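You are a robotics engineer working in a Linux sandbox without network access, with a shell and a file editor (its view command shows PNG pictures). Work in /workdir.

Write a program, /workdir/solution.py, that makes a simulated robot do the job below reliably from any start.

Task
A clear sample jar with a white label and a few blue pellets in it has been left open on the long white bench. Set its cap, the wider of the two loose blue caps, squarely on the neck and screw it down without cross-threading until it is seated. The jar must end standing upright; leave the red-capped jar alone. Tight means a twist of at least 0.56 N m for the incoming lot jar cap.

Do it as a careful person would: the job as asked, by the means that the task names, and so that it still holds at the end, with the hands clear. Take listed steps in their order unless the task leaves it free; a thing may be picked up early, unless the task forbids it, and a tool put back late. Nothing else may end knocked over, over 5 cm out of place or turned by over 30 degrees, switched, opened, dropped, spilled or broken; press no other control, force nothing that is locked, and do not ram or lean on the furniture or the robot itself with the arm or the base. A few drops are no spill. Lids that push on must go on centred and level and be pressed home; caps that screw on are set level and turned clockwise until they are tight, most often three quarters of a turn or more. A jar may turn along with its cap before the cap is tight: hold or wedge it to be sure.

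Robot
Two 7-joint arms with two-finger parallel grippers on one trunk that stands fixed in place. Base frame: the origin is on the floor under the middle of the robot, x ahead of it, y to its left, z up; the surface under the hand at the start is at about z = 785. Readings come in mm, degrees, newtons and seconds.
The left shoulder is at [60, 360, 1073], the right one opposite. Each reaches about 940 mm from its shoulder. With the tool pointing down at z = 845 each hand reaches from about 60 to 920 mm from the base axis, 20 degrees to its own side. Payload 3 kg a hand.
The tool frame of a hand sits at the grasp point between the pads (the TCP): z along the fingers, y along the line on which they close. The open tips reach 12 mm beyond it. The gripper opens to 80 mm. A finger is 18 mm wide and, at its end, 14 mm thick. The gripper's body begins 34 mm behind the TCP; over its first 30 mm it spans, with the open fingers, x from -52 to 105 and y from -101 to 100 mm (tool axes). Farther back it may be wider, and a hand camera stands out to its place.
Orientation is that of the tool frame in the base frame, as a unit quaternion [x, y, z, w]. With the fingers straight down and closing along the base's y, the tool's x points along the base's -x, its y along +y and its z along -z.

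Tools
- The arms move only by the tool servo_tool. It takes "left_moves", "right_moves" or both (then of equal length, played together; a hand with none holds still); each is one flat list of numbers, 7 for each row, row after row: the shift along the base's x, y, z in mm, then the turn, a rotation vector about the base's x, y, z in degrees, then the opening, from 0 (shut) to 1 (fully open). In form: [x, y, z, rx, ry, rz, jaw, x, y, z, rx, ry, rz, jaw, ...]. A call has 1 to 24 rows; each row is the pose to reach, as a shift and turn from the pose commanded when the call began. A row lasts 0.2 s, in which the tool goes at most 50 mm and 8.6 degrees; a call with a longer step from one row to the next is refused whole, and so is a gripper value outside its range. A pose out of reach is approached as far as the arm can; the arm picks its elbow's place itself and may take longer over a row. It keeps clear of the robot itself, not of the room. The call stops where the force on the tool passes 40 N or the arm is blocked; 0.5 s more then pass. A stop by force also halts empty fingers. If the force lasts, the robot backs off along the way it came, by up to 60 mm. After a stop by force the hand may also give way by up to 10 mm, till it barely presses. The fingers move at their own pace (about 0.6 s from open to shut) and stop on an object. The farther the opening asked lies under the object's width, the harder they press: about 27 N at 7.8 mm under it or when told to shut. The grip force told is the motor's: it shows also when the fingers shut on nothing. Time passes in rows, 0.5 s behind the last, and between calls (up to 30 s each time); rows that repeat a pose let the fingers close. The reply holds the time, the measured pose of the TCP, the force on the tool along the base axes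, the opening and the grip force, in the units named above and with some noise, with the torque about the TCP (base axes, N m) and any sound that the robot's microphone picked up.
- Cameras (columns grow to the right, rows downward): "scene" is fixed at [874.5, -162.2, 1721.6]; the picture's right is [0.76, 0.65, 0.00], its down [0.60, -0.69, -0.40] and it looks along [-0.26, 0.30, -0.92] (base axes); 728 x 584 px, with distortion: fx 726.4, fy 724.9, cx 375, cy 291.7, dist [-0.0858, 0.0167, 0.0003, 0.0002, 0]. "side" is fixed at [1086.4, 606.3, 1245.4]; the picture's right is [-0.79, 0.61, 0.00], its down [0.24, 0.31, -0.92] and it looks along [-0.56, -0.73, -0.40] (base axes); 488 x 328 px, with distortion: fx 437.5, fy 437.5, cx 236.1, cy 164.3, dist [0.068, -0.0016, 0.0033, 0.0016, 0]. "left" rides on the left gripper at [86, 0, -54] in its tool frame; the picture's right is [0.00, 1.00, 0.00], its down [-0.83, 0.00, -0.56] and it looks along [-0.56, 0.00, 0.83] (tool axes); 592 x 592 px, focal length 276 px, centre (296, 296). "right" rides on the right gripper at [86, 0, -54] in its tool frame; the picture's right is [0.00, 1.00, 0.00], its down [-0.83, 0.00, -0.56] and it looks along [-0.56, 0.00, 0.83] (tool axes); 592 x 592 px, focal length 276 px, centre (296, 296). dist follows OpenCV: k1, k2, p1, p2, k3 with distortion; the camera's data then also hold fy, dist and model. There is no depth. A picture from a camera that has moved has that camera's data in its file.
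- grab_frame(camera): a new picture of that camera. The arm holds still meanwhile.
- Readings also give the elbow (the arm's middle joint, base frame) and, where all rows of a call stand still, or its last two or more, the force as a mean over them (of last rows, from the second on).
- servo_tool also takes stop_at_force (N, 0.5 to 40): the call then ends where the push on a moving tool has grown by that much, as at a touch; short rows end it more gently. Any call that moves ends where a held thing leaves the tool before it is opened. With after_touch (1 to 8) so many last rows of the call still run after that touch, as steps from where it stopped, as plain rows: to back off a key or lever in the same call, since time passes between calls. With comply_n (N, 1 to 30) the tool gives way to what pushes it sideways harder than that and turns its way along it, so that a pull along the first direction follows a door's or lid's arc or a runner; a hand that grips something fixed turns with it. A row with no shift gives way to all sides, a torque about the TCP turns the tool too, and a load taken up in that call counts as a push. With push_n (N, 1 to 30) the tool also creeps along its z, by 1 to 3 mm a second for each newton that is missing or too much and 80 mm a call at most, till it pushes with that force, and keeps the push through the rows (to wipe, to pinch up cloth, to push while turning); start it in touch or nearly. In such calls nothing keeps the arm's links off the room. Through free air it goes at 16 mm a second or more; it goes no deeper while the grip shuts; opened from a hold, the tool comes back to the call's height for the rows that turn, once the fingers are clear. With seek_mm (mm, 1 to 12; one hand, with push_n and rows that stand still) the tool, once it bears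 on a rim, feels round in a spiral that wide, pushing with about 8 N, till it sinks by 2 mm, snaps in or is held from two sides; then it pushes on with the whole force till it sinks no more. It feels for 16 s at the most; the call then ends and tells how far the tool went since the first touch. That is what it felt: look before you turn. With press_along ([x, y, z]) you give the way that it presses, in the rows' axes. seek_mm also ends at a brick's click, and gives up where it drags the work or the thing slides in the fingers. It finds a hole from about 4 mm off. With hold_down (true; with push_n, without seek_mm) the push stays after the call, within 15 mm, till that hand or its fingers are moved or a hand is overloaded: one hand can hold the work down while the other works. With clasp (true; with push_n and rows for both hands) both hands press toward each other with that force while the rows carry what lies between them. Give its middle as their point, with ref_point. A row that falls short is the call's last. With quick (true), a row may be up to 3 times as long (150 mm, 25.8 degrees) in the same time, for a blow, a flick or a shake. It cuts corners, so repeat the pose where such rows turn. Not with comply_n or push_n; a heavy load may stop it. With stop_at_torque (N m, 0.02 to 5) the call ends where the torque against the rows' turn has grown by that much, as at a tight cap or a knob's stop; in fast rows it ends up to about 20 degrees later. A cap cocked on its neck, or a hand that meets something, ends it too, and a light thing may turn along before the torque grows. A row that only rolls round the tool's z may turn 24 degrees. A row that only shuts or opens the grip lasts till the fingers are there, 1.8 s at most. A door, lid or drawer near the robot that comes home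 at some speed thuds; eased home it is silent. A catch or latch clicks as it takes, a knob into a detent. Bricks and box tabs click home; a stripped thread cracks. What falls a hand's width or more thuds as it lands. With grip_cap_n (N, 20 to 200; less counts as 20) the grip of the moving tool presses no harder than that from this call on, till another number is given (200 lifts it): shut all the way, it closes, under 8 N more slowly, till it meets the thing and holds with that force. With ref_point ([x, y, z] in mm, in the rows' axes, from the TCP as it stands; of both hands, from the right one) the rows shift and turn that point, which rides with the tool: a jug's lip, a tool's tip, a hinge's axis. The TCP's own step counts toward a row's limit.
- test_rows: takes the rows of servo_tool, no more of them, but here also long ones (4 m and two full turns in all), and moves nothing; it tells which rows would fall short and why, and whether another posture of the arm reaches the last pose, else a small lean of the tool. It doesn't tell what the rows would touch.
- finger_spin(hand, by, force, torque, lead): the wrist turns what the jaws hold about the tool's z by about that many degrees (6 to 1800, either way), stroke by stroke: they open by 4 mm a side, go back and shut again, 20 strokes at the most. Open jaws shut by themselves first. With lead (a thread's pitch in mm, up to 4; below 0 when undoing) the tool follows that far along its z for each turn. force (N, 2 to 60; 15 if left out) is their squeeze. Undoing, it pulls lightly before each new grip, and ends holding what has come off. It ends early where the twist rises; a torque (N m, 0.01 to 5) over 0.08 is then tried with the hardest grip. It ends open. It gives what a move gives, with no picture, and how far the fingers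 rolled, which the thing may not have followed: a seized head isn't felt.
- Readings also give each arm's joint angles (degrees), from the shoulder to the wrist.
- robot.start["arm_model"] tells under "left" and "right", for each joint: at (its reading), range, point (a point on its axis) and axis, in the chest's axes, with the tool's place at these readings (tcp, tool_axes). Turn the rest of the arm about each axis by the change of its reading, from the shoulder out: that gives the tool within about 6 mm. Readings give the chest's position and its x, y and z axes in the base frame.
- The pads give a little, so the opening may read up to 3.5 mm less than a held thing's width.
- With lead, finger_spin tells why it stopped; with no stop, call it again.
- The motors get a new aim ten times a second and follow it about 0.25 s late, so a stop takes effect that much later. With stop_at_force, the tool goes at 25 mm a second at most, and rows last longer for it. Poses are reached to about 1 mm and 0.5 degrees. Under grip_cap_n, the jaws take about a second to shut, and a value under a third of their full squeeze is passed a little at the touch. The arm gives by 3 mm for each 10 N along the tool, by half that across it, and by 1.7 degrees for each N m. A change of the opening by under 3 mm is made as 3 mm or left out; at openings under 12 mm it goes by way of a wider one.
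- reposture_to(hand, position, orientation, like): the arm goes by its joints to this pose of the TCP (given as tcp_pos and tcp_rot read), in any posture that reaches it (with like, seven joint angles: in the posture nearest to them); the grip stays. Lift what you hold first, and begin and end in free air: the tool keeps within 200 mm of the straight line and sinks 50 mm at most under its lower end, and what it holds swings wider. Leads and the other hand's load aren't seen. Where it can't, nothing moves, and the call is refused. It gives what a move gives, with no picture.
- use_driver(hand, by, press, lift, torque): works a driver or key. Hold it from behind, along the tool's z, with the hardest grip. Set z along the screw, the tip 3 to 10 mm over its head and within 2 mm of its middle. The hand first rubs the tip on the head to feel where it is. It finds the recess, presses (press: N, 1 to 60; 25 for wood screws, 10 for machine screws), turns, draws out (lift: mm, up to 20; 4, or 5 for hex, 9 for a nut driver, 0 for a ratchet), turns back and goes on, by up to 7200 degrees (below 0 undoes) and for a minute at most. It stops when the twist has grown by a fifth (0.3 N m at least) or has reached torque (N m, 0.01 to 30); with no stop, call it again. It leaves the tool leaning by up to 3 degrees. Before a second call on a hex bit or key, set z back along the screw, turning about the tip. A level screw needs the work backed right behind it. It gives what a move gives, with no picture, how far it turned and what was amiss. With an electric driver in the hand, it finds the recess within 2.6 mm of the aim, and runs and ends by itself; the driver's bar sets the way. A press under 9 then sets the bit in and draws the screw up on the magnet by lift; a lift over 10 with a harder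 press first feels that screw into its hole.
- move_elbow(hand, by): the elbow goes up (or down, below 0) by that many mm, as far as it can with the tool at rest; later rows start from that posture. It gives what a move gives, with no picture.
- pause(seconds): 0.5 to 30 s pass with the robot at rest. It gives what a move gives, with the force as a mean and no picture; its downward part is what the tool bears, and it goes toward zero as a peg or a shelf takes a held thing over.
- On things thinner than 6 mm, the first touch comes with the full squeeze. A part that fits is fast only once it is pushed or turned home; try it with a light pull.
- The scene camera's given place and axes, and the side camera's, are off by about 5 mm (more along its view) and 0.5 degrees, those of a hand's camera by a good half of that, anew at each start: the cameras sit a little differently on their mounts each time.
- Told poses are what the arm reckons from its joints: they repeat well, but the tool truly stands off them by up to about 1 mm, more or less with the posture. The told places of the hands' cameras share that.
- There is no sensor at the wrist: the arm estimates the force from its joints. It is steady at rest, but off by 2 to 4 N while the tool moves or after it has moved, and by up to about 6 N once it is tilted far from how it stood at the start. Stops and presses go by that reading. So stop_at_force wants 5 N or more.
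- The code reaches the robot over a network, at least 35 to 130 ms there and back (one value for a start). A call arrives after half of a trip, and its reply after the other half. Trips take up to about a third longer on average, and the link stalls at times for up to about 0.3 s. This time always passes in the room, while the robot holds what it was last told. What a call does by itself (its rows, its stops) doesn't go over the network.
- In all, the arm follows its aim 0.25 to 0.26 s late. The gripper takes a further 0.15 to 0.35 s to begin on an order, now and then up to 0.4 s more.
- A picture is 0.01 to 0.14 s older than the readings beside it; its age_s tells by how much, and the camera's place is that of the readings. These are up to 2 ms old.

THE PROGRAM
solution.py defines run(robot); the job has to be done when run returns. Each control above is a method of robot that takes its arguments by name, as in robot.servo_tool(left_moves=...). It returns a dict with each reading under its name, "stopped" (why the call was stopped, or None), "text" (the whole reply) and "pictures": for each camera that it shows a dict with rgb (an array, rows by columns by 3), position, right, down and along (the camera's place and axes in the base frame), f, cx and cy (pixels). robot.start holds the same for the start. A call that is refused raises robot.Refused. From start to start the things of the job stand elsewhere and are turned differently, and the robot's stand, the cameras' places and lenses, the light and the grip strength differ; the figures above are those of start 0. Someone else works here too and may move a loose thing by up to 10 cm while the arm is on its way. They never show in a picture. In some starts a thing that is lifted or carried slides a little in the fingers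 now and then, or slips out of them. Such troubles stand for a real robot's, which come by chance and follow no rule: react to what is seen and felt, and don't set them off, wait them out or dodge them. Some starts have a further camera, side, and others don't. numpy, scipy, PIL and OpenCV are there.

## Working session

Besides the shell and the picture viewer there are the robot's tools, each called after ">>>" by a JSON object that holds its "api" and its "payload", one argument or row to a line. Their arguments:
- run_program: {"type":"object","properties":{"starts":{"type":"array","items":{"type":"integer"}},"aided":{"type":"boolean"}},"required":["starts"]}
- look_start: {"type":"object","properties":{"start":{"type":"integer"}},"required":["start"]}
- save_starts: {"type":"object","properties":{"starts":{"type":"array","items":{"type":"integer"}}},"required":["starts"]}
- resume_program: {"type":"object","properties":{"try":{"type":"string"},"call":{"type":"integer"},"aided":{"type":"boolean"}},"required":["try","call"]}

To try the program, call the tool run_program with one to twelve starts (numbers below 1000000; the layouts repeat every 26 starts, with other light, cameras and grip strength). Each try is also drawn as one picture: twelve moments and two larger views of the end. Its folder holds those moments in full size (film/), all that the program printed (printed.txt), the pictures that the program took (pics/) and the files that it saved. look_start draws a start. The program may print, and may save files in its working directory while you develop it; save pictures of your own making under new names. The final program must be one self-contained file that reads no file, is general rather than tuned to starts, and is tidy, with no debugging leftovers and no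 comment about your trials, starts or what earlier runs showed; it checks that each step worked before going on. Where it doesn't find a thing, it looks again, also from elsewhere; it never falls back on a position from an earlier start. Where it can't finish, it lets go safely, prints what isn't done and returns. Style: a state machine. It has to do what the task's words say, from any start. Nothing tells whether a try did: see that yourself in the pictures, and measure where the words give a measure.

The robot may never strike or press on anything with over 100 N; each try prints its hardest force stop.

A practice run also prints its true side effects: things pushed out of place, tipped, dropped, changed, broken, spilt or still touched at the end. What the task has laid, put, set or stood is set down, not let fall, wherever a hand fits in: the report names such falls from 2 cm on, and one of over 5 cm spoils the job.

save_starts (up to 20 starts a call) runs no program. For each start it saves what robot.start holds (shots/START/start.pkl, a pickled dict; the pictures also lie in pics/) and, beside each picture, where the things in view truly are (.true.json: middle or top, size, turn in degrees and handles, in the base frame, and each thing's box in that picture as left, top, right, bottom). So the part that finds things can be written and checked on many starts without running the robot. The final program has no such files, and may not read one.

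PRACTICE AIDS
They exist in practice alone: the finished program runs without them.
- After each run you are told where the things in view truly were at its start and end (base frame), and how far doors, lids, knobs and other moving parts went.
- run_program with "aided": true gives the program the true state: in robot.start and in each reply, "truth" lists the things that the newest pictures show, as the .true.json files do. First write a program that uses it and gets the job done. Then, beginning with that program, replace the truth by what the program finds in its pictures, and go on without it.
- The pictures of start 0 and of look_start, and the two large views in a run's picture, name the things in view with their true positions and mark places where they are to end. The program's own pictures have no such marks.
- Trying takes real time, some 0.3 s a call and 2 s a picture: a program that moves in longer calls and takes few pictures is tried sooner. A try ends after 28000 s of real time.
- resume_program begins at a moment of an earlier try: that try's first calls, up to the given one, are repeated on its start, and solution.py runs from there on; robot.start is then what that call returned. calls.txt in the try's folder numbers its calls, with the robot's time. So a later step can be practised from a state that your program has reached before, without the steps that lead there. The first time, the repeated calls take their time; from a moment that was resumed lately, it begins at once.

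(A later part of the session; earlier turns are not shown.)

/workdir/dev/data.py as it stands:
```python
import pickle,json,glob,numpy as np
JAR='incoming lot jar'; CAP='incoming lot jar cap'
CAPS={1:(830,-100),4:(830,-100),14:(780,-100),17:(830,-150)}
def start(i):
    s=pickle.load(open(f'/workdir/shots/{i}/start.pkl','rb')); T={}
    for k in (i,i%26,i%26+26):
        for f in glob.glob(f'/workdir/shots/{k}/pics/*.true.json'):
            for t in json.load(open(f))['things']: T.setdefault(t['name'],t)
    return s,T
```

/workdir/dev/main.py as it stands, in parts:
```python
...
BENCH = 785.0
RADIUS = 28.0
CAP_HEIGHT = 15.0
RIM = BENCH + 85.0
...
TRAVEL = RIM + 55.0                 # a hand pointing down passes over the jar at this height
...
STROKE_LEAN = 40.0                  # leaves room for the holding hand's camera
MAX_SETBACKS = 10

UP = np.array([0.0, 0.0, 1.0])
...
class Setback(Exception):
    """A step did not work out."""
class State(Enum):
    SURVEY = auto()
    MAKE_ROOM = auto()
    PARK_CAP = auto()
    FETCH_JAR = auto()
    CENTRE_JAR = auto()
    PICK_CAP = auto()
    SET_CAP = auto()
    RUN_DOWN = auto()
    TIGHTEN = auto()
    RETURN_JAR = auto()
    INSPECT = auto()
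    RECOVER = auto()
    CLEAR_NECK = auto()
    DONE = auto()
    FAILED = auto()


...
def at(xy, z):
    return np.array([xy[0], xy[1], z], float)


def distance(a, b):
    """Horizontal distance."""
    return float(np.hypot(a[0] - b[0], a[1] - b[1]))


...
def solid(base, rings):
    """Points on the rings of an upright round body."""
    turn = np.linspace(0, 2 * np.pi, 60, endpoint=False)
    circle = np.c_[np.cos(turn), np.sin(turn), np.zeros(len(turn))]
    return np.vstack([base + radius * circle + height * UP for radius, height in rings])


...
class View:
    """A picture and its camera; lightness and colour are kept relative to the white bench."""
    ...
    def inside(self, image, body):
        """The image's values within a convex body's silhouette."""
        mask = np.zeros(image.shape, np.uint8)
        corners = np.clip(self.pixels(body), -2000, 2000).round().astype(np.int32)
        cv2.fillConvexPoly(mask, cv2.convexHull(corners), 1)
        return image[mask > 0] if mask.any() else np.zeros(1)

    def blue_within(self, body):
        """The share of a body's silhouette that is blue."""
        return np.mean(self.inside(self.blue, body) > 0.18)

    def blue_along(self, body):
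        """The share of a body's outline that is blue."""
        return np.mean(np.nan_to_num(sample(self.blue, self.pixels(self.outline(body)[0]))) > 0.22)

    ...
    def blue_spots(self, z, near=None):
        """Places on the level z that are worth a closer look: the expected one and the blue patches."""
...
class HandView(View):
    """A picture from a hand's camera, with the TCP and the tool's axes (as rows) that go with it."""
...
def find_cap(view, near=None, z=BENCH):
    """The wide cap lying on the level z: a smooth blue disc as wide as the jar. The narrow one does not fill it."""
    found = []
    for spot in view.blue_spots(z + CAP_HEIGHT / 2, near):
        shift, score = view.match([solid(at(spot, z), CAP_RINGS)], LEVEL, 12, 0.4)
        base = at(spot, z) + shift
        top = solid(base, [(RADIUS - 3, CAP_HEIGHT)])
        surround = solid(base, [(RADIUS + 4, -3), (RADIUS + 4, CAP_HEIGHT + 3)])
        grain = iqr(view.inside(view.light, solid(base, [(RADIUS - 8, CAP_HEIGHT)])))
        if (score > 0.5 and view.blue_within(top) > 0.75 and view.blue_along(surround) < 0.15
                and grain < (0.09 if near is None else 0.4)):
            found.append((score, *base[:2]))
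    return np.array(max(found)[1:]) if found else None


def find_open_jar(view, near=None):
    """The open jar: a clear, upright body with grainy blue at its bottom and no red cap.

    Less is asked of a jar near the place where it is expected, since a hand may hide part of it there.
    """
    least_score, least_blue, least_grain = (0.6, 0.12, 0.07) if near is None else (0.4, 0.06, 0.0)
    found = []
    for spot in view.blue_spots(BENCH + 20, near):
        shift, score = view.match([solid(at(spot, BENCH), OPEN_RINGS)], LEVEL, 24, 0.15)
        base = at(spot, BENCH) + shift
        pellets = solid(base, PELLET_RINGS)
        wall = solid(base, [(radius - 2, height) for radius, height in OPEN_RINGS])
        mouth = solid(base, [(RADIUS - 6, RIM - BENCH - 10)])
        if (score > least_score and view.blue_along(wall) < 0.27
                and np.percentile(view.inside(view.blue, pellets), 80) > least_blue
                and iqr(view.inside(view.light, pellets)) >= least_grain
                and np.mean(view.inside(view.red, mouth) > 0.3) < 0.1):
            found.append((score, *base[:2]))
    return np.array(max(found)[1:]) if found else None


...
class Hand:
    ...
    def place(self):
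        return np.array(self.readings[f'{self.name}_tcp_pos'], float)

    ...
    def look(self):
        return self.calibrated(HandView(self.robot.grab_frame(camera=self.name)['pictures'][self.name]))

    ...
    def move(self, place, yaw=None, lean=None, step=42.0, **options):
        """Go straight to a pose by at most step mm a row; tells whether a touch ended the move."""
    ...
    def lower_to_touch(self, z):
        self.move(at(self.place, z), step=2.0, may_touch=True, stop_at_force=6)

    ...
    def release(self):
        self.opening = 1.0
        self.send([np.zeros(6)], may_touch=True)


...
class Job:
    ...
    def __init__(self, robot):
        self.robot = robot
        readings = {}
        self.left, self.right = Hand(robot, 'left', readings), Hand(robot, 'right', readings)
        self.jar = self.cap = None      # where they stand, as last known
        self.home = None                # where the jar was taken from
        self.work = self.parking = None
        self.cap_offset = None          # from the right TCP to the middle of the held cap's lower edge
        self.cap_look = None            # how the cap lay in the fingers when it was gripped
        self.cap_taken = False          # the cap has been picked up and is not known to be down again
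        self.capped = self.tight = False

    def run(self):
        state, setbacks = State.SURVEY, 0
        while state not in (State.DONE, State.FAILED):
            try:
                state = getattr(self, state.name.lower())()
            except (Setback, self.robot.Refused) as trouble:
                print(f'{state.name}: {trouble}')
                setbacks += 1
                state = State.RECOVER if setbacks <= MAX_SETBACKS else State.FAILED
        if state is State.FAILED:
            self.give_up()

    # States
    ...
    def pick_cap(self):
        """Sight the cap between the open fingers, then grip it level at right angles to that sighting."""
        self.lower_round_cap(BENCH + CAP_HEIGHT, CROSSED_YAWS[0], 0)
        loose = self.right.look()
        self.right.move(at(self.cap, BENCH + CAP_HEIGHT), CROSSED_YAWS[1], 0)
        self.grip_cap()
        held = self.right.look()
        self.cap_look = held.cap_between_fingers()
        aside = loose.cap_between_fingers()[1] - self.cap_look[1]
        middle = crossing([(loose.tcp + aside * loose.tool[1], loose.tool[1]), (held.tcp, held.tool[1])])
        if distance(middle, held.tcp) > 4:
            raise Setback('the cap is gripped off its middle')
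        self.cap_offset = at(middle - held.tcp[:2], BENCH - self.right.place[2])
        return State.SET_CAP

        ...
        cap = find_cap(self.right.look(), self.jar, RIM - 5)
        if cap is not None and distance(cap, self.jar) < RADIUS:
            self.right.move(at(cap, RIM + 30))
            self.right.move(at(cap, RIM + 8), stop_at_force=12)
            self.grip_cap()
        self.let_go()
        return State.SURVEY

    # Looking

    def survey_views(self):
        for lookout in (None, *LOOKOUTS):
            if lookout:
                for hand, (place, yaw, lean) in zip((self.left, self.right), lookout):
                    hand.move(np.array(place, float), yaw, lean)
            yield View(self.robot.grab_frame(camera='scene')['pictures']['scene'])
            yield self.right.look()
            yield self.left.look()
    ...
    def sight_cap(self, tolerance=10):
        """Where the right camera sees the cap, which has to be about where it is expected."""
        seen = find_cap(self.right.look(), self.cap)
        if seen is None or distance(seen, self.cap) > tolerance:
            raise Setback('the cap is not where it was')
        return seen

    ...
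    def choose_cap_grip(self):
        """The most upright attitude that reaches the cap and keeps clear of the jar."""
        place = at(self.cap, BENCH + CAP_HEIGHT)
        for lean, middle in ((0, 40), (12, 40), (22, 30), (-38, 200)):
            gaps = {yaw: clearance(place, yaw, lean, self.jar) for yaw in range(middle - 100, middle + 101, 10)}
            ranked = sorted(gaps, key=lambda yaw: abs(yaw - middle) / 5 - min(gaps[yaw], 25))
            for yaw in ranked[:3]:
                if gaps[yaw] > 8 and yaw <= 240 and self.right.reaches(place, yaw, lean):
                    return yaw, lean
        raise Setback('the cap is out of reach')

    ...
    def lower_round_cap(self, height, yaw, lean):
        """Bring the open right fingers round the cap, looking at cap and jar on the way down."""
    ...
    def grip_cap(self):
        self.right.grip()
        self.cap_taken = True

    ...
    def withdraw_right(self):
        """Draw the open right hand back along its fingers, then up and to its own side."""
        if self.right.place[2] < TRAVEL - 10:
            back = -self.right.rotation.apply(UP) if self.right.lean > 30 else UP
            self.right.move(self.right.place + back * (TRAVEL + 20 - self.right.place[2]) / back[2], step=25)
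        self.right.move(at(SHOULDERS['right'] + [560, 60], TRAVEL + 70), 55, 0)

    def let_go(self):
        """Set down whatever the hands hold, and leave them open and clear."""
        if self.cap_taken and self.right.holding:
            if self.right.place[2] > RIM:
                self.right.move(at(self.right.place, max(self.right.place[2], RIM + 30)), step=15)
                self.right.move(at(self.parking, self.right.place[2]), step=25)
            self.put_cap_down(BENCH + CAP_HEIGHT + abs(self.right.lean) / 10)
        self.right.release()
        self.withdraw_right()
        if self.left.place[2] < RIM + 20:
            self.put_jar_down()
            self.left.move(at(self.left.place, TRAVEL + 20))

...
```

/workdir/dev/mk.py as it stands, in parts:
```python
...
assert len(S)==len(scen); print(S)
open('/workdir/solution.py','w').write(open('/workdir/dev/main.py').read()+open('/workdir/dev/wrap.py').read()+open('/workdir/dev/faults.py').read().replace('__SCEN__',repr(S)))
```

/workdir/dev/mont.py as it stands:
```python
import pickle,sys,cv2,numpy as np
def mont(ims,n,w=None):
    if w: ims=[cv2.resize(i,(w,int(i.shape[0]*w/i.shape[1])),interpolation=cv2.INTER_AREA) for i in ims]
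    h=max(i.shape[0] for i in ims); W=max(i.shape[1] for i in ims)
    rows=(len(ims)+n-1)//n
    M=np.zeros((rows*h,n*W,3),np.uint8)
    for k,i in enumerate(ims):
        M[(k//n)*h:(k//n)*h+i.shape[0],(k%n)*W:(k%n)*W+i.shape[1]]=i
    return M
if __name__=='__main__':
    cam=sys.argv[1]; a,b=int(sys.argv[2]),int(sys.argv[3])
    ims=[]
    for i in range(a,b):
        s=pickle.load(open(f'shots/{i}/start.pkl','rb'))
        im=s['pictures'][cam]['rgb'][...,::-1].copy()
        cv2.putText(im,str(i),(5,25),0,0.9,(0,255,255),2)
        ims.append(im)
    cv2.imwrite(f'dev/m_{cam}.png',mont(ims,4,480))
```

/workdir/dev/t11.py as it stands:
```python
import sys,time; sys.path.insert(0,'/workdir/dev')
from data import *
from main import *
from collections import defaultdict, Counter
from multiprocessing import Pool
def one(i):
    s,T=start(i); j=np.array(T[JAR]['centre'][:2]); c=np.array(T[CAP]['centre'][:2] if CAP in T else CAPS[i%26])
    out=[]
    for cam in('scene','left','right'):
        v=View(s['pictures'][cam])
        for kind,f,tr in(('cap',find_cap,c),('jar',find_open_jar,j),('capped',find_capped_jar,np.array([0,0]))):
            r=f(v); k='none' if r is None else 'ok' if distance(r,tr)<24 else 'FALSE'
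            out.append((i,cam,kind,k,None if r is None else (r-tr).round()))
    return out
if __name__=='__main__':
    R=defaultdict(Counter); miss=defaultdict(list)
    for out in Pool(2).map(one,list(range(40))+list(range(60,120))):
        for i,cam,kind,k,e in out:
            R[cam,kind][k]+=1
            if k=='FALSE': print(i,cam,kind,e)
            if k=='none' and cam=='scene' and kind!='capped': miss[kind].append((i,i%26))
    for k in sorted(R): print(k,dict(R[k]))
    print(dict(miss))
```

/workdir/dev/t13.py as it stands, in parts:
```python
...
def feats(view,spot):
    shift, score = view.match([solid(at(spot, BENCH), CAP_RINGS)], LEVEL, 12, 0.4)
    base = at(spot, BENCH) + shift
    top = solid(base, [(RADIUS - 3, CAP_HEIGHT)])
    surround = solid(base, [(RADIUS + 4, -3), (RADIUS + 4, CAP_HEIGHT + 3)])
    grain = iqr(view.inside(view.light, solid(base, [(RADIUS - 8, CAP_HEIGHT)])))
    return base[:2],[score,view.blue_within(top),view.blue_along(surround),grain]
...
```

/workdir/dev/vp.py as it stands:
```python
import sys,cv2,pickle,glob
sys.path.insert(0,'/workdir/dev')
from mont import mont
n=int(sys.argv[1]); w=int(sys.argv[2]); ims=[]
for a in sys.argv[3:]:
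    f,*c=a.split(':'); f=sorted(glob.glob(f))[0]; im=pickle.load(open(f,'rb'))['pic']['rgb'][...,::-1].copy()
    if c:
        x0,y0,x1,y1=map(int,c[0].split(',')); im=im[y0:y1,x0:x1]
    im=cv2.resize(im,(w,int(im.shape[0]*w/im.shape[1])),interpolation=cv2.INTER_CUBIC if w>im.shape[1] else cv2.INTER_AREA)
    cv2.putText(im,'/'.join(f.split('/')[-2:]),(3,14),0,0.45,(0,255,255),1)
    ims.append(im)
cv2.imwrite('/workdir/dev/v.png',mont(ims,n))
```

```bash
cd /workdir; grep -v "twist_signs\|ref_point" runs/025_start5/log.txt | cut -c1-190 | sed -n '36,100p'
```

```text
   > find_open_jar [828.5  89.7]
    t23.3 l n2 [809.5 160.4 854.3] F [ 0.7  3.3 -0.9] gap 80.1 0.0 [] 
  pic09 left JAR [828  88 827] y-137 t0 CAP [ 721 -199  792] y-90 t0
   > find_open_jar [828.7  88.8]
    t24.5 l n2 [815.6 134.5 847.6] F [ 1.4  5.2 -1.1] gap 80.1 0.1 [] 
    t25.9 l n4 [827.9  93.4 836.5] F [ 1.5  4.9 -0.2] gap 80.1 0.1 [] 
    t27.7 l n2 [828.   93.3 836.2] F [0.9 4.3 0. ] gap 54.9 36.8 [] 
    t28.7 l n2 [827.5  93.2 842.3] F [ 2.1  3.7 -1.8] gap 54.9 36.7 [] 
    t31.1 l n8 [718.9   5.5 844. ] F [ 1.5  3.3 -0.9] gap 55.5 37.7 [] 
    t32.4 l n5 [718.9   5.2 842.7] F [ 2.   3.4 -0.1] gap 54.9 37.1 ['stop_at_force'] stopped in row 4 (left hand): the force on the tool changed by as much as was as
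    t33.5 l n1 [718.9   5.2 842.6] F [ 2.   3.7 -0.4] gap 80.1 0.2 [] 
    t34.8 l n4 [701.9  69.7 860.9] F [ 1.5  2.1 -0.6] gap 80.1 0.2 [] 
    t36.0 l n3 [674.6 168.  926.3] F [3.1 2.6 0. ] gap 80.1 0.1 [] 
  pic10 left JAR [720   1 827] y-139 t0 CAP [ 721 -199  792] y-90 t0
   > find_open_jar [719.4   4.2]
    t37.2 r n2 [ 720.4 -200.4  925.5] F [ 0.3 -0.2 -1. ] gap 79.8 0.2 [] 
  pic11 right JAR [720   1 827] y-139 t0 CAP [ 721 -199  792] y-90 t0
   > find_cap [ 721. -200.]
  pic12 left JAR [720   1 827] y-139 t0 CAP [ 721 -199  792] y-90 t0
   > find_open_jar [719.7   3.6]
    t39.0 r n3 [ 720.9 -199.6  840.4] F [ 2.   0.  -0.5] gap 79.8 0.1 [] 
  pic13 right JAR [720   1 827] y-139 t0 CAP [ 721 -199  792] y-90 t0
   > find_cap [ 721.6 -199.8]
    t41.4 r n1 [ 721.  -200.3  799. ] F [ 0.4 -0.2  0.8] gap 79.8 0.1 ['stop_at_force'] 
    t43.5 r n2 [ 720.8 -199.8  798.8] F [0.4 0.  0.6] gap 55.2 38.2 [] 
    t45.2 l n6 [634.8 368.6 986.4] F [ 2.9  1.8 -0.8] gap 80.1 0.0 [] 
    t46.5 r n4 [ 721.4 -199.6  925.3] F [ 0.6 -0.1 -0.3] gap 55.2 38.2 [] 
    t49.9 r n14 [700.6  74.6 924.9] F [ 0.1 -0.8 -1.3] gap 55.2 37.7 [] 
    t51.6 r n6 [701.3  75.8 831.9] F [-5.6 -4.6 29.8] gap 55.2 37.7 [] 
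    t52.5 r n1 [702.6  73.9 831.8] F [ 0.9 -3.   0.1] gap 55.2 38.3 [] stopped in row 1 (right hand): the force on the tool passed its limit at 50 N (t TEXT stops so far: 1, the hardest at 5
== recover
    t53.2 r n1 [703.8  75.6 833.1] F [-2.9 -2.5 21.2] gap 55.2 38.3 []  TEXT stops so far: 1, the hardest at 50 N
    t54.2 r n1 [705.3  74.2 832.1] F [-0.2 -1.1  5.6] gap 55.2 37.5 [] stopped in row 1 (right hand): the force on the tool passed its limit at 40 N (t TEXT stops so far: 2, the hardest at 5
!! Setback('stopped in row 1 (right hand): the force on the tool passed its limit at 40 N (the readings are from after the stop); the commanded pose is now the measured one')
== recover
    t55.0 r n1 [705.2  75.5 832.5] F [-1.2 -3.6 21.5] gap 55.2 37.4 []  TEXT stops so far: 2, the hardest at 50 N
    t55.7 r n1 [705.5  75.4 831.7] F [-3.6 -2.7 37.6] gap 55.2 38.1 []  TEXT stops so far: 2, the hardest at 50 N
    t56.3 r n1 [707.2  73.4 827.5] F [-0.1 -1.5 -1.7] gap 55.2 38.4 [] stopped in row 1 (right hand): the force on the tool passed its limit at 40 N (t TEXT stops so far: 3, the hardest at 5
!! Setback('stopped in row 1 (right hand): the force on the tool passed its limit at 40 N (the readings are from after the stop); the commanded pose is now the measured one')
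== recover
    t57.0 r n1 [707.   75.7 824.5] F [ 0.7 -0.9 -0.7] gap 55.2 38.1 []  TEXT stops so far: 3, the hardest at 50 N
    t60.4 r n13 [706.3  75.8 800.3] F [-0.7  1.1  0.6] gap 55.2 37.8 ['stop_at_force'] stopped in row 13 (right hand): the force on the tool changed by as much as was  TEXT stops so far: 3, 
    t61.5 r n1 [706.3  75.8 800.3] F [-0.7  0.9  0.4] gap 80.1 0.1 []  TEXT stops so far: 3, the hardest at 50 N
    t62.7 r n3 [706.8  75.3 925.3] F [ 2.   0.3 -1.7] gap 80.1 0.0 []  TEXT stops so far: 3, the hardest at 50 N
    t63.5 r n1 [706.7  75.7 925.1] F [ 1.5  0.2 -1.2] gap 80.1 0.0 []  TEXT stops so far: 3, the hardest at 50 N
    t66.8 r n14 [ 619.3 -300.5  994.6] F [ 0.7 -1.8 -2. ] gap 80.1 0.1 []  TEXT stops so far: 3, the hardest at 50 N
== survey
  pic14 scene JAR [727  -7 827] y-140 t0 CAP [706  76 792] y18 t0
   > find_open_jar [727.9 -14. ]
   > find_cap [708.7  68.5]
    t68.9 l n6 [682.1 154.3 927.3] F [1.  4.7 0.4] gap 80.1 0.0 []  TEXT stops so far: 3, the hardest at 50 N
  pic15 left JAR [727  -7 827] y-140 t0 CAP [706  76 792] y18 t0
   > find_open_jar [726.7  -5. ]
== make_room
    t70.4 l n2 [695.9 111.  867.3] F [0.9 3.3 0.5] gap 80.1 0.0 []  TEXT stops so far: 3, the hardest at 50 N
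  pic16 left JAR [727  -7 827] y-140 t0 CAP [706  76 792] y18 t0
   > find_open_jar [727.   -4.1]
    t71.6 l n2 [708.9  66.3 853.8] F [0.4 3.9 0.2] gap 80.1 0.1 []  TEXT stops so far: 3, the hardest at 50 N
  pic17 left JAR [727  -7 827] y-140 t0 CAP [706  76 792] y18 t0
   > find_open_jar [727.3  -5.8]
    t72.9 l n2 [714.5  40.9 847.8] F [0.1 5.3 0.2] gap 80.1 0.1 []  TEXT stops so far: 3, the hardest at 50 N
    t74.3 l n4 [725.8  -1.6 838. ] F [1.8 5.5 1.6] gap 80.1 0.0 []  TEXT stops so far: 3, the hardest at 50 N
    t76.1 l n2 [725.7  -1.6 837.8] F [0.  5.1 4.2] gap 54.9 37.7 []  TEXT stops so far: 3, the hardest at 50 N
    t77.9 l n6 [725.8  -1.  859.1] F [ 1.6  2.5 -2. ] gap 54.9 37.5 []  TEXT stops so far: 3, the hardest at 50 N
    t81.0 l n13 [719.2 242.7 858. ] F [ 0.5  2.3 -1. ] gap 54.9 37.7 []  TEXT stops so far: 3, the hardest at 50 N
```

```bash
cd /workdir; ls runs/025_start2/ | grep pkl | sed -n 14,32p | tr '\n' ' '; echo; grep -n "pic1[5-9]\|pic2[0-9]" runs/025_start2/log.txt | cut -c1-100; python dev/vp.py 4 330 'runs/025_start2/v18_*:200,150,530,480' 'runs/025_start2/v17_*' 'runs/025_start2/v27_*' 'runs/025_start2/v29_*' 'runs/025_start2/v30_*' 'runs/025_start2/v12_*' 'runs/025_start2/v14_*' 'runs/025_start2/v15_*'
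```

```text
v104_pick_cap_right.pkl v105_pick_cap_right.pkl v106_set_cap_left.pkl v107_set_cap_right.pkl v108_survey_scene.pkl v109_survey_right.pkl v10_fetch_jar_left.pkl v110_survey_left.pkl v111_survey_scene.pkl v112_survey_right.pkl v113_survey_left.pkl v114_survey_scene.pkl v115_survey_left.pkl v116_fetch_jar_left.pkl v117_centre_jar_left.pkl v118_pick_cap_right.pkl v119_pick_cap_left.pkl v11_centre_jar_left.pkl v120_pick_cap_right.pkl 
75:  pic15 right JAR [720   1 827] y-176 t0 CAP [ 721 -199  792] y-90 t0
78:  pic16 right JAR [720   1 827] y-176 t0 CAP [ 721 -199  793] y-90 t0
89:  pic17 right JAR [720   1 827] y-176 t0 CAP [ 728 -113  792] y97 t180
94:  pic18 scene JAR [720   1 827] y-176 t0 CAP [ 728 -113  792] y97 t180
97:  pic19 left JAR [720   1 827] y-176 t0 CAP [ 728 -113  792] y97 t180
103:  pic20 right JAR [720   1 827] y-176 t0 CAP [ 728 -113  792] y97 t180
107:  pic21 right JAR [720   1 827] y-176 t0 CAP [ 728 -113  792] y97 t180
109:  pic22 left JAR [720   1 827] y-176 t0 CAP [ 728 -113  792] y97 t180
112:  pic23 right JAR [720   1 827] y-176 t0 CAP [ 728 -113  792] y97 t180
122:  pic24 left JAR - CAP -
126:  pic25 left JAR - CAP -
139:  pic26 right JAR - CAP -
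141:  pic27 left JAR - CAP -
144:  pic28 right JAR - CAP -
147:  pic29 right JAR - CAP -
663:  pic150 scene JAR [720   3 827] y-175 t0 CAP [ 720 -201  792] y97 t180
665:  pic151 right JAR [720   3 827] y-175 t0 CAP [ 720 -201  792] y97 t180
667:  pic152 left JAR [720   3 827] y-175 t0 CAP [ 720 -201  792] y97 t180
671:  pic153 scene JAR [720   3 827] y-175 t0 CAP [ 720 -201  792] y97 t180
674:  pic154 left JAR [720   3 827] y-175 t0 CAP [ 720 -201  792] y97 t180
679:  pic155 left JAR [720   3 827] y-175 t0 CAP [ 720 -201  792] y97 t180
683:  pic156 left JAR [720   3 827] y-175 t0 CAP [ 720 -201  792] y97 t180
696:  pic157 right JAR [720   4 827] y-175 t0 CAP [ 720 -201  792] y97 t180
698:  pic158 left JAR [720   4 827] y-175 t0 CAP [ 720 -201  792] y97 t180
701:  pic159 right JAR [720   4 827] y-175 t0 CAP [ 720 -201  792] y97 t180
704:  pic160 right JAR [720   4 827] y-175 t0 CAP [ 720 -201  792] y97 t180
707:  pic161 right JAR [720   4 827] y-175 t0 CAP [ 721 -200  793] y97 t180
712:  pic162 left JAR [720   4 827] y-175 t0 CAP [720   4 891] y97 t179
714:  pic163 right JAR [720   4 827] y-175 t0 CAP [720   4 891] y97 t179
727:  pic164 scene JAR [720   4 827] y-175 t0 CAP [ 720 -200  792] y97 t180
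730:  pic165 right JAR [720   4 827] y-175 t0 CAP [ 720 -200  792] y97 t180
732:  pic166 left JAR [720   4 827] y-175 t0 CAP [ 720 -200  792] y97 t180
736:  pic167 scene JAR [720   4 827] y-175 t0 CAP [ 720 -200  792] y97 t180
738:  pic168 right JAR [720   4 827] y-175 t0 CAP [ 720 -200  792] y97 t180
740:  pic169 left JAR [720   4 827] y-175 t0 CAP [ 720 -200  792] y97 t180
744:  pic170 scene JAR [720   4 827] y-175 t0 CAP [ 720 -200  792] y97 t180
747:  pic171 left JAR [720   4 827] y-175 t0 CAP [ 720 -200  792] y97 t180
752:  pic172 left JAR [720   4 827] y-175 t0 CAP [ 720 -200  792] y97 t180
756:  pic173 left JAR [720   4 827] y-175 t0 CAP [ 720 -200  792] y97 t180
769:  pic174 right JAR [719   5 827] y-174 t0 CAP [ 720 -200  792] y97 t180
771:  pic175 left JAR [719   5 827] y-174 t0 CAP [ 720 -200  792] y97 t180
774:  pic176 right JAR [719   5 827] y-174 t0 CAP [ 720 -200  792] y97 t180
777:  pic177 right JAR [719   5 827] y-174 t0 CAP [ 720 -200  792] y97 t180
780:  pic178 right JAR [719   5 827] y-174 t0 CAP [ 721 -200  793] y97 t180
785:  pic179 left JAR [719   5 827] y-174 t0 CAP [720   4 892] y98 t179
787:  pic180 right JAR [719   5 827] y-174 t0 CAP [720   4 892] y98 t179
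800:  pic181 scene JAR [719   5 827] y-174 t0 CAP [ 721 -200  792] y97 t180
803:  pic182 right JAR [719   5 827] y-174 t0 CAP [ 721 -200  792] y97 t180
805:  pic183 left JAR [719   5 827] y-174 t0 CAP [ 721 -200  792] y97 t180
809:  pic184 scene JAR [719   5 827] y-174 t0 CAP [ 721 -200  792] y97 t180
811:  pic185 right JAR [719   5 827] y-174 t0 CAP [ 721 -200  792] y97 t180
813:  pic186 left JAR [719   5 827] y-174 t0 CAP [ 721 -200  792] y97 t180
817:  pic187 scene JAR [719   5 827] y-174 t0 CAP [ 721 -200  792] y97 t180
820:  pic188 left JAR [719   5 827] y-174 t0 CAP [ 721 -200  792] y97 t180
825:  pic189 left JAR [719   5 827] y-174 t0 CAP [ 721 -200  792] y97 t180
829:  pic190 left JAR [719   5 827] y-174 t0 CAP [ 721 -200  792] y97 t180
842:  pic191 right JAR [718   5 827] y-174 t0 CAP [ 721 -200  792] y97 t180
844:  pic192 left JAR [718   5 827] y-174 t0 CAP [ 721 -200  792] y97 t180
847:  pic193 right JAR [718   5 827] y-174 t0 CAP [ 721 -200  792] y97 t180
850:  pic194 right JAR [718   5 827] y-174 t0 CAP [ 721 -200  792] y97 t180
853:  pic195 right JAR [718   5 827] y-174 t0 CAP [ 722 -199  793] y98 t180
858:  pic196 left JAR [718   5 827] y-174 t0 CAP [719   5 892] y97 t179
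860:  pic197 right JAR [718   5 827] y-174 t0 CAP [719   5 891] y97 t180
866:  pic198 right JAR [718   5 827] y-174 t0 CAP [718   5 878] y97 t180
870:  pic199 left JAR [718   5 827] y-174 t0 CAP [718   5 892] y97 t180
872:  pic200 right JAR [718   5 827] y-174 t0 CAP [718   5 892] y97 t180
878:  pic201 right JAR [718   5 827] y-174 t0 CAP [718   5 878] y97 t180
882:  pic202 left JAR [718   5 827] y-174 t0 CAP [719   5 892] y97 t180
884:  pic203 right JAR [718   5 827] y-174 t0 CAP [719   4 892] y97 t180
890:  pic204 right JAR [718   5 827] y-174 t0 CAP [719   5 878] y97 t180
894:  pic205 left JAR [718   5 827] y-174 t0 CAP [717   4 891] y97 t180
896:  pic206 right JAR [718   5 827] y-174 t0 CAP [717   4 891] y97 t180
902:  pic207 right JAR [718   5 827] y-174 t0 CAP [717   6 878] y97 t180
906:  pic208 left JAR [718   5 827] y-174 t0 CAP [719   4 892] y97 t180
908:  pic209 right JAR [718   5 827] y-174 t0 CAP [719   4 892] y97 t180
921:  pic210 scene JAR [718   5 827] y-174 t0 CAP [ 722 -199  792] y96 t180
924:  pic211 right JAR [718   5 827] y-174 t0 CAP [ 722 -199  792] y96 t180
926:  pic212 left JAR [718   5 827] y-174 t0 CAP [ 722 -199  792] y96 t180
930:  pic213 scene JAR [718   5 827] y-174 t0 CAP [ 722 -199  792] y96 t180
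932:  pic214 right JAR [718   5 827] y-174 t0 CAP [ 722 -199  792] y96 t180
934:  pic215 left JAR [718   5 827] y-174 t0 CAP [ 722 -199  792] y96 t180
938:  pic216 scene JAR [718   5 827] y-174 t0 CAP [ 722 -199  792] y96 t180
941:  pic217 left JAR [718   5 827] y-174 t0 CAP [ 722 -199  792] y96 t180
946:  pic218 left JAR [718   5 827] y-174 t0 CAP [ 722 -199  792] y96 t180
950:  pic219 left JAR [718   5 827] y-174 t0 CAP [ 722 -199  792] y96 t180
963:  pic220 right JAR [717   7 827] y-173 t0 CAP [ 722 -199  792] y96 t180
965:  pic221 left JAR [717   7 827] y-173 t0 CAP [ 722 -199  792] y96 t180
968:  pic222 right JAR [717   7 827] y-173 t0 CAP [ 722 -199  792] y96 t180
971:  pic223 right JAR [717   7 827] y-173 t0 CAP [ 722 -199  792] y96 t180
974:  pic224 right JAR [717   7 827] y-173 t0 CAP [ 722 -199  793] y97 t179
979:  pic225 left JAR [717   7 827] y-173 t0 CAP [718   6 892] y97 t180
981:  pic226 right JAR [717   7 827] y-173 t0 CAP [717   7 892] y97 t179
994:  pic227 scene JAR - CAP -
997:  pic228 right JAR - CAP -
999:  pic229 left JAR - CAP -
1003:  pic230 scene JAR - CAP -
1005:  pic231 right JAR - CAP -
1007:  pic232 left JAR - CAP -
1011:  pic233 scene JAR - CAP -
1014:  pic234 left JAR - CAP -
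1019:  pic235 left JAR - CAP -
1023:  pic236 left JAR - CAP -
1036:  pic237 right JAR - CAP -
1038:  pic238 left JAR - CAP -
1041:  pic239 right JAR - CAP -
1044:  pic240 right JAR - CAP -
1047:  pic241 right JAR [718   7 827] y-173 t0 CAP [ 723 -201  793] y97 t180
1052:  pic242 left JAR [718   7 827] y-173 t0 CAP [718   6 891] y97 t179
1054:  pic243 right JAR [718   7 827] y-173 t0 CAP [718   6 891] y97 t179
1060:  pic244 right JAR [718   7 827] y-173 t0 CAP [718   7 878] y97 t179
1064:  pic245 left JAR [718   7 827] y-173 t0 CAP [717   6 892] y96 t179
1066:  pic246 right JAR [718   7 827] y-173 t0 CAP [717   6 892] y96 t179
1072:  pic247 right JAR [718   7 827] y-173 t0 CAP [718   7 878] y96 t180
1076:  pic248 left JAR [718   7 827] y-173 t0 CAP [719   7 892] y96 t179
1078:  pic249 right JAR [718   7 827] y-173 t0 CAP [719   6 892] y96 t179
1084:  pic250 right JAR [718   7 828] y-173 t0 CAP [719   7 878] y96 t180
1088:  pic251 left JAR [718   7 827] y-173 t0 CAP [716   9 891] y97 t179
1090:  pic252 right JAR [718   7 827] y-173 t0 CAP [716   9 891] y97 t179
1096:  pic253 right JAR [718   7 828] y-173 t0 CAP [717   8 878] y97 t179
1100:  pic254 left JAR [718   7 827] y-173 t0 CAP [718   6 892] y97 t179
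1102:  pic255 right JAR [718   7 827] y-173 t0 CAP [718   6 892] y97 t179
1108:  pic256 right JAR [718   7 827] y-173 t0 CAP [717   6 878] y97 t180
1112:  pic257 left JAR [718   7 827] y-173 t0 CAP [719   8 892] y97 t179
1114:  pic258 right JAR [718   7 827] y-173 t0 CAP [719   8 892] y97 t179
1120:  pic259 right JAR [718   7 827] y-173 t0 CAP [719   8 878] y96 t180
1124:  pic260 left JAR [718   7 827] y-173 t0 CAP [720   6 892] y97 t180
1126:  pic261 right JAR [718   7 827] y-173 t0 CAP [720   6 892] y97 t180
1132:  pic262 right JAR [718   7 828] y-173 t0 CAP [720   6 878] y97 t180
1136:  pic263 left JAR [718   7 827] y-173 t0 CAP [716   8 892] y97 t179
1138:  pic264 right JAR [718   7 827] y-173 t0 CAP [716   8 892] y97 t179
1144:  pic265 right JAR [718   7 827] y-173 t0 CAP [717   8 878] y97 t179
1158:  pic266 scene JAR [718   7 827] y-173 t0 CAP [ 721 -201  792] y96 t180
1161:  pic267 right JAR [718   7 827] y-173 t0 CAP [ 721 -201  792] y96 t180
1163:  pic268 left JAR [718   7 827] y-173 t0 CAP [ 721 -201  792] y96 t180
1167:  pic269 scene JAR [718   7 827] y-173 t0 CAP [ 721 -201  792] y96 t180
1169:  pic270 right JAR [718   7 827] y-173 t0 CAP [ 721 -201  792] y96 t180
1171:  pic271 left JAR [718   7 827] y-173 t0 CAP [ 721 -201  792] y96 t180
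1175:  pic272 scene JAR [718   7 827] y-173 t0 CAP [ 721 -201  792] y96 t180
1178:  pic273 left JAR [718   7 827] y-173 t0 CAP [ 721 -201  792] y96 t180
1183:  pic274 left JAR [718   7 827] y-173 t0 CAP [ 721 -201  792] y96 t180
1187:  pic275 left JAR [718   7 827] y-173 t0 CAP [ 721 -201  792] y96 t180
1200:  pic276 right JAR [717   9 827] y-172 t0 CAP [ 721 -201  792] y96 t180
1202:  pic277 left JAR [717   9 827] y-172 t0 CAP [ 721 -201  792] y96 t180
1205:  pic278 right JAR [717   9 827] y-172 t0 CAP [ 721 -201  792] y96 t180
1208:  pic279 right JAR [717   9 827] y-172 t0 CAP [ 721 -201  792] y96 t180
1211:  pic280 right JAR [717   9 827] y-172 t0 CAP [ 722 -200  793] y97 t179
1216:  pic281 left JAR [717   9 827] y-172 t0 CAP [719   9 892] y97 t180
1218:  pic282 right JAR [717   9 827] y-172 t0 CAP [718   9 892] y97 t180
```

View /workdir/dev/v.png

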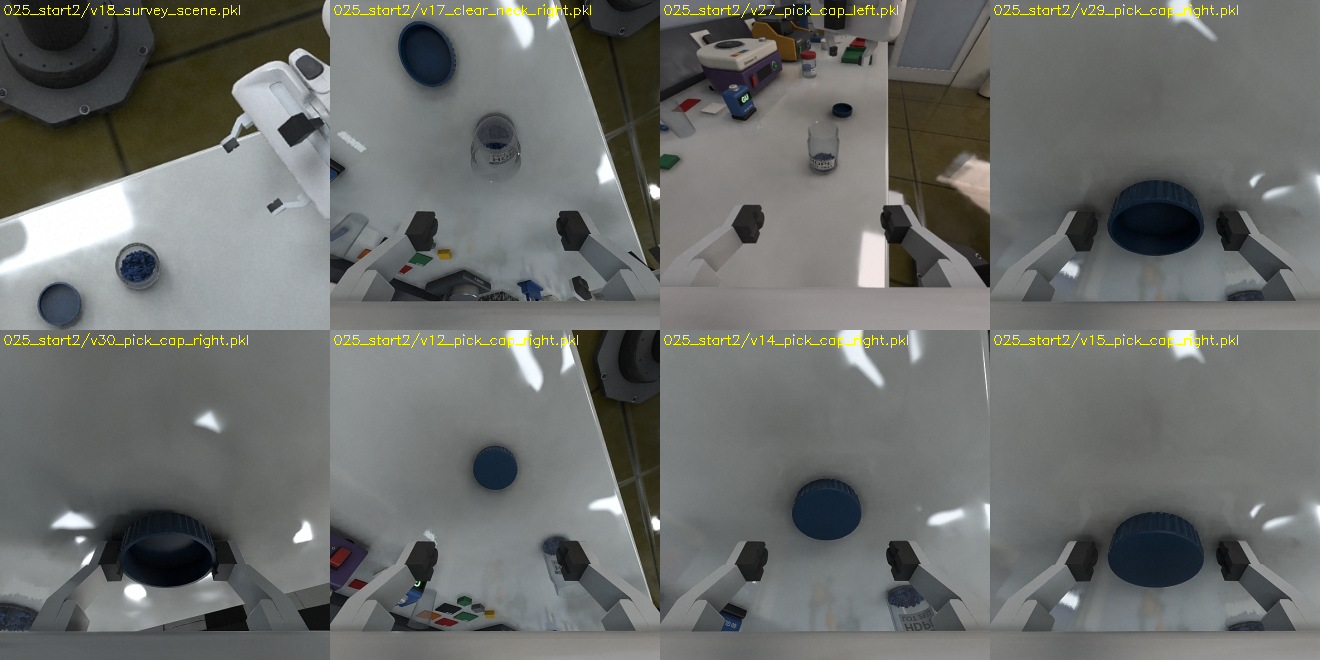

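```bash
cd /workdir; cat > dev/t15.py <<'EOF'
import sys,glob,pickle,numpy as np,cv2
sys.path.insert(0,'/workdir/dev')
from main import *
from multiprocessing import Pool
def one(f):
    d=pickle.load(open(f,'rb')); st=f.split('/')[-1]
    if d['cap'] is None or not any(k in st for k in ('park','pick')): return
    z=d['now']['right_tcp_pos'][2]
    v=HandView(d['pic']); v.origin=v.origin+d['mount']@v.tool
    c=find_cap(v,np.array(d['cap'])) if z>815 else np.array(d['cap'])
    if c is None: return
    base=at(c,BENCH)
    a=v.inside(v.light,solid(base,[(RADIUS-5,CAP_HEIGHT)]))
    p=np.percentile(a,[5,25,50,75,95])
    n=int(st[1:].split('_')[0])
    return f,'hi' if z>880 else 'lo' if z>815 else 'at', '025_start2' in f and n>17,[p[2]-p[0],p[3]-p[1],p[4]-p[0]]
if __name__=='__main__':
    fs=sum((glob.glob(f'runs/{a}*/v*_right.pkl') for a in sys.argv[1:]),[])
    R=[r for r in Pool(2).map(one,fs) if r]
    np.set_printoptions(precision=3,suppress=True,linewidth=200)
    for kind in ('hi','lo','at'):
      for k in (False,True):
        a=np.array([r[3] for r in R if r[1]==kind and r[2]==k]); print(kind,k,len(a),a.min(0),np.percentile(a,90,axis=0),a.max(0))
EOF
python dev/t15.py 018 019 021 025
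cat > dev/t16.py <<'EOF'
import sys,glob,pickle,numpy as np,cv2
sys.path.insert(0,'/workdir/dev')
from main import *
from t13 import feats
np.set_printoptions(precision=3,suppress=True,linewidth=200)
for run,lo,hi,c in (('025_start3',17,28,(710,-166)),('025_start2',17,20,(728,-113))):
  for f in sorted(glob.glob(f'runs/{run}/v??_*.pkl'))[lo-1:hi]:
    d=pickle.load(open(f,'rb')); v=View(d['pic'])
    L=[feats(v,s) for s in v.blue_spots(BENCH+7)]
    print(f[5:],[(np.round(p),np.array(x)) for p,x in L if distance(p,c)<30][:1],[(np.round(p),np.array(x)) for p,x in L if distance(p,c)>30 and x[0]>0.5 and x[1]>0.7 and x[2]<0.15][:1])
EOF
python dev/t16.py
```

```text
hi False 83 [0.017 0.015 0.041] [0.052 0.046 0.11 ] [0.062 0.055 0.123]
hi True 12 [0.328 0.222 0.504] [0.402 0.25  0.539] [0.41  0.254 0.603]
lo False 72 [0.023 0.018 0.048] [0.065 0.053 0.112] [0.084 0.103 0.236]
lo True 11 [0.444 0.271 0.669] [0.517 0.321 0.747] [0.534 0.323 0.756]
at False 72 [0.061 0.057 0.118] [0.227 0.266 0.554] [0.29  0.315 0.642]
at True 20 [0.361 0.288 0.69 ] [0.474 0.609 1.483] [0.487 0.632 1.521]
025_start3/v17_clear_neck_right.pkl [(array([ 709., -165.]), array([0.216, 1.   , 0.   , 0.04 ]))] []
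025_start3/v18_survey_scene.pkl [(array([ 719., -176.]), array([0.329, 0.855, 0.25 , 0.344]))] []
025_start3/v19_survey_right.pkl [(array([ 709., -160.]), array([0.958, 1.   , 0.   , 0.151]))] []
025_start3/v20_survey_left.pkl [(array([ 709., -162.]), array([0.961, 0.944, 0.   , 0.407]))] []
025_start3/v21_survey_scene.pkl [(array([ 719., -176.]), array([0.309, 0.846, 0.25 , 0.337]))] []
025_start3/v22_survey_right.pkl [(array([ 711., -160.]), array([0.967, 1.   , 0.   , 0.138]))] []
025_start3/v23_survey_left.pkl [(array([ 708., -161.]), array([0.98 , 0.852, 0.   , 0.313]))] []
025_start3/v24_survey_scene.pkl [(array([ 724., -171.]), array([0.692, 0.997, 0.   , 0.148]))] []
025_start3/v25_survey_right.pkl [(array([ 712., -163.]), array([0.929, 1.   , 0.   , 0.141]))] []
025_start3/v26_survey_left.pkl [(array([ 710., -162.]), array([0.939, 0.847, 0.   , 0.441]))] []
025_start3/v27_survey_scene.pkl [(array([ 727., -167.]), array([0.745, 0.993, 0.   , 0.09 ]))] []
025_start3/v28_survey_right.pkl [(array([ 707., -160.]), array([0.967, 0.993, 0.   , 0.378]))] []
025_start2/v17_clear_neck_right.pkl [(array([ 728., -114.]), array([0.792, 1.   , 0.   , 0.119]))] []
025_start2/v18_survey_scene.pkl [(array([ 724., -113.]), array([0.762, 0.973, 0.   , 0.07 ]))] [(array([706.,  -1.]), array([0.608, 0.726, 0.   , 0.278]))]
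025_start2/v19_survey_left.pkl [(array([ 733., -124.]), array([0.831, 0.689, 0.   , 0.551]))] []
025_start2/v20_park_cap_right.pkl [(array([ 727., -113.]), array([0.852, 1.   , 0.   , 0.177]))] []
```

```bash
cd /workdir; python - <<'EOF'
p='dev/main.py'; s=open(p).read()
def rep(a,b,n=1):
    global s
    assert s.count(a)==n,(a,s.count(a)); s=s.replace(a,b)
rep("    CLEAR_NECK = auto()\n","    CLEAR_NECK = auto()\n    TURN_CAP_OVER = auto()\n")
rep("MAX_SETBACKS = 10\n","""TURN_OVER_YAW = 225.0
TURN_OVER_LEANS = (24.0, -62.0, -45.0)  # at the grips, with the cap on its edge, with the cap nearly flat
MAX_SETBACKS = 10
""")
rep('''        if (score > 0.5 and view.blue_within(top) > 0.75 and view.blue_along(surround) < 0.15
                and grain < (0.09 if near is None else 0.4)):
''','''        if (score > (0.85 if near is None and grain > 0.09 else 0.5) and grain < 0.45
                and view.blue_within(top) > 0.75 and view.blue_along(surround) < 0.15):
''')
rep('''    """The wide cap lying on the level z: a smooth blue disc as wide as the jar. The narrow one does not fill it."""
''','''    """The wide cap lying on the level z: a blue disc as wide as the jar, which the narrow cap does not fill.

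    A disc that is neither smooth nor expected there could be the pellets, so its outline has to be sharp.
    """
''')
rep('''def find_open_jar(view, near=None):
''','''def is_upturned(view, cap):
    """Whether the cap on the bench shows the shadow of its hollow instead of its even top."""
    darkest, usual = np.percentile(view.inside(view.light, solid(at(cap, BENCH), [(RADIUS - 5, CAP_HEIGHT)])), [5, 50])
    return usual - darkest > 0.22


def find_open_jar(view, near=None):
''')
rep('''                print(f'{state.name}: {trouble}')
                setbacks += 1
                state = State.RECOVER if setbacks <= MAX_SETBACKS else State.FAILED
''','''                print(f'{state.name}: {trouble}')
                state = State.RECOVER
            setbacks += state in (State.RECOVER, State.TURN_CAP_OVER)
            if setbacks > MAX_SETBACKS:
                state = State.FAILED
''')
rep('''        self.capped = self.tight = False
''','''        self.upturned = self.capped = self.tight = False
''')
rep('''        loose = self.right.look()
''','''        if self.upturned:
            return State.TURN_CAP_OVER
        loose = self.right.look()
''')
rep('''        seen = find_cap(self.right.look(), self.cap)
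        if seen is None or distance(seen, self.cap) > tolerance:
            raise Setback('the cap is not where it was')
''','''        view = self.right.look()
        seen = find_cap(view, self.cap)
        if seen is None or distance(seen, self.cap) > tolerance:
            raise Setback('the cap is not where it was')
        self.upturned = is_upturned(view, seen)
''')
rep('''    # Looking
''','''    def turn_cap_over(self):
        """Right an upturned cap in two quarter turns, standing it on its edge in between."""
        gripping, on_edge, nearly_flat = TURN_OVER_LEANS
        self.right.move(at(self.cap, TRAVEL))
        self.lower_round_cap(BENCH + CAP_HEIGHT, TURN_OVER_YAW, gripping)
        for lean, height in ((on_edge, RADIUS), (nearly_flat, CAP_HEIGHT + 2)):
            self.right.move(self.right.place, lean=gripping)
            self.grip_cap()
            self.right.move(at(self.cap, BENCH + RADIUS + 12), step=15)
            self.right.move(self.right.place, lean=lean)
            self.right.lower_to_touch(BENCH + height)
            self.right.release()
        self.withdraw_right()
        return State.SURVEY

    # Looking
''')
rep('''            if self.right.place[2] > RIM:
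                self.right.move(at(self.right.place, max(self.right.place[2], RIM + 30)), step=15)
                self.right.move(at(self.parking, self.right.place[2]), step=25)
''','''            if distance(self.right.place, self.parking) > 30:
                self.right.move(at(self.right.place, TRAVEL), step=15)
                self.right.move(at(self.parking, TRAVEL), step=25)
''')
rep("((0, 40), (12, 40), (22, 30), (-38, 200))","((0, 40), (12, 40), (22, 30), (-38, 200), (-50, 200))")
open(p,'w').write(s)
EOF
cat dev/main.py dev/wrap.py > solution.py; sed -i 's/if k==.FALSE.: print/if k=="FALSE" and kind!="capped": print/' dev/t11.py; python dev/t11.py; grep -n "== \|!!" runs/025_start2/log.txt | sed -n 6,18p | tr '\n' ' '; sed -n '112,121p' runs/025_start2/log.txt | cut -c1-100; awk '$2>88 && $2<104' runs/025_start2/calls.txt | tr '\n' ';'
```

```text
26 left jar [ 69. 376.]
('left', 'cap') {'ok': 99, 'none': 1}
('left', 'capped') {'none': 100}
('left', 'jar') {'none': 42, 'ok': 57, 'FALSE': 1}
('right', 'cap') {'ok': 100}
('right', 'capped') {'FALSE': 55, 'none': 45}
('right', 'jar') {'ok': 50, 'none': 50}
('scene', 'cap') {'ok': 100}
('scene', 'capped') {'FALSE': 100}
('scene', 'jar') {'ok': 100}
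{}
65:== pick_cap 83:== recover 87:== clear_neck 93:== survey 99:== make_room 100:== park_cap 121:== fetch_jar 124:== centre_jar 137:== pick_cap 152:== set_cap 250:!! Setback('the cap does not drop over the neck') 251:== recover 260:== survey   pic23 right JAR [720   1 827] y-176 t0 CAP [ 728 -113  792] y97 t180
   > find_cap [ 728.9 -111.1]
    t90.9 r n1 [ 728.9 -111.8  799. ] F [-1.4  1.2  0. ] gap 79.8 0.0 ['stop_at_force'] 
    t92.8 r n2 [ 728.9 -111.8  799. ] F [-1.5  1.1 -0.2] gap 55.3 38.5 [] 
    t93.5 r n1 [ 729.  -111.3  811.8] F [-0.9  0.4 -0.3] gap 55.3 38.8 [] 
    t94.9 r n4 [ 720.  -198.7  812.3] F [-1.2  2.   0.6] gap 55.3 38.8 [] 
    t97.2 r n7 [ 720.2 -200.   798.8] F [-1.2  1.6  2.8] gap 55.3 38.7 ['stop_at_force'] stopped in 
    t98.4 r n1 [ 720.2 -200.   798.8] F [-1.3  1.4  2.5] gap 80.0 0.1 [] 
    t99.7 r n4 [ 720.2 -199.9  924.8] F [-1.5  2.2 -0.1] gap 80.0 0.1 [] 
== fetch_jar
79 88.5 s servo_tool;80 88.5 s grab_frame;81 90.9 s servo_tool;82 92.8 s servo_tool;83 93.5 s servo_tool;84 94.9 s servo_tool;85 97.2 s servo_tool;86 98.4 s servo_tool;87 99.7 s servo_tool;88 99.8 s grab_frame;89 101.5 s servo_tool;90 101.6 s grab_frame;91 102.6 s servo_tool;
```

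>>> {"api": "resume_program", "payload": {
  "try": "025_start2",
  "call": 87,
  "aided": true
}}

```text
start 2: the program ran to its end; ended at 328 s after 181 calls; force stops 0; side effects: lot jar/cap tipped; picture: runs/026_start2/film.png
truly, at the start (base frame, mm): incoming lot jar middle [785.0, 131.0, 827.0], turned -176.0 degrees; incoming lot jar cap middle [780.0, -100.0, 792.0], turned -90.0 degrees; retain jar cap middle [895.0, -435.0, 856.0], turned -90.0 degrees; gloss meter button middle [980.0, -120.0, 859.0], slid to -0.0 (shut 0.0, open 4.0)
truly, at the end (base frame, mm): 
truly, parts that move: gloss meter button slides from 0 (shut) to 4 (open) mm: -0 at the start, -0 to -0 on the way, -0 at the end; hardness tester power switch turns from 0 (shut) to 24 (open) degrees: -0 at the start, -0 to -0 on the way, -0 at the end; hardness tester knob slides from 0 (shut) to 28 (open) mm: -0 at the start, -0 to -0 on the way, -0 at the end; gauge top drawer slides from 0 (shut) to 410 (open) mm: 0 at the start, 0 to 0 on the way, 0 at the end; specimen drawer slides from 0 (shut) to 410 (open) mm: 0 at the start, 0 to 0 on the way, 0 at the end; thickness gauge power switch turns from 0 (shut) to 24 (open) degrees: -0 at the start, -0 to -0 on the way, -0 at the end; colour meter power switch turns from 0 (shut) to 24 (open) degrees: -0 at the start, -0 to -0 on the way, -0 at the end; gauge third drawer slides from 0 (shut) to 410 (open) mm: 0 at the start, 0 to 0 on the way, 0 at the end
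TURN_CAP_OVER: the cap is not where it was
TURN_CAP_OVER: the cap is not where it was
TURN_CAP_OVER: the cap is not where it was
TURN_CAP_OVER: the cap is not where it was
TURN_CAP_OVER: the cap is not where it was
Not done: the cap is not on the jar.
```

```bash
cd /workdir; sed -n '/== turn_cap_over/,$p' runs/026_start2/log.txt | head -12 | cut -c1-130; f=$(ls runs/026_start2/v*turn_cap_over_right.pkl | head -2); python dev/vp.py 2 450 $f; python - <<'EOF'
import sys,glob,pickle; sys.path.insert(0,'dev')
from t13 import *
for f in sorted(glob.glob('runs/026_start2/v*turn_cap_over_right.pkl'))[:2]:
    d=pickle.load(open(f,'rb')); v=HandView(d['pic']); print(feats(v,d['cap']))
EOF
```

```text
== turn_cap_over
    t126.4 r n3 [ 719.9 -200.1  925.1] F [-0.5  2.2  0.7] gap 79.6 0.0 [] 
    t131.3 r n21 [ 720.  -197.8  924.9] F [-1.1  2.9 -0.4] gap 79.6 0.3 [] 
    t132.1 r n1 [ 720.4 -199.8  924.7] F [-1.4  1.4  0.2] gap 79.6 0.0 [] 
  pic10 right JAR - CAP -
   > find_cap None
!! Setback('the cap is not where it was')
== recover
    t133.1 r n1 [ 720.4 -199.8  924.7] F [-1.5  1.6  0.1] gap 79.6 0.1 [] 
    t137.8 r n21 [ 624.5 -295.5  991.7] F [-2.3  1.5  0.8] gap 79.6 0.0 [] 
    t138.6 r n1 [ 619.9 -299.7  995.1] F [-2.   1.4  0.4] gap 79.6 0.0 [] 
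== survey
(array([ 722.02199264, -199.6403763 ]), [np.float32(0.7213846), np.float64(1.0), np.float64(0.0), np.float64(0.4911133348941803)])
(array([ 722.29317851, -199.66501492]), [np.float32(0.72425973), np.float64(1.0), np.float64(0.0), np.float64(0.4655595123767853)])
```

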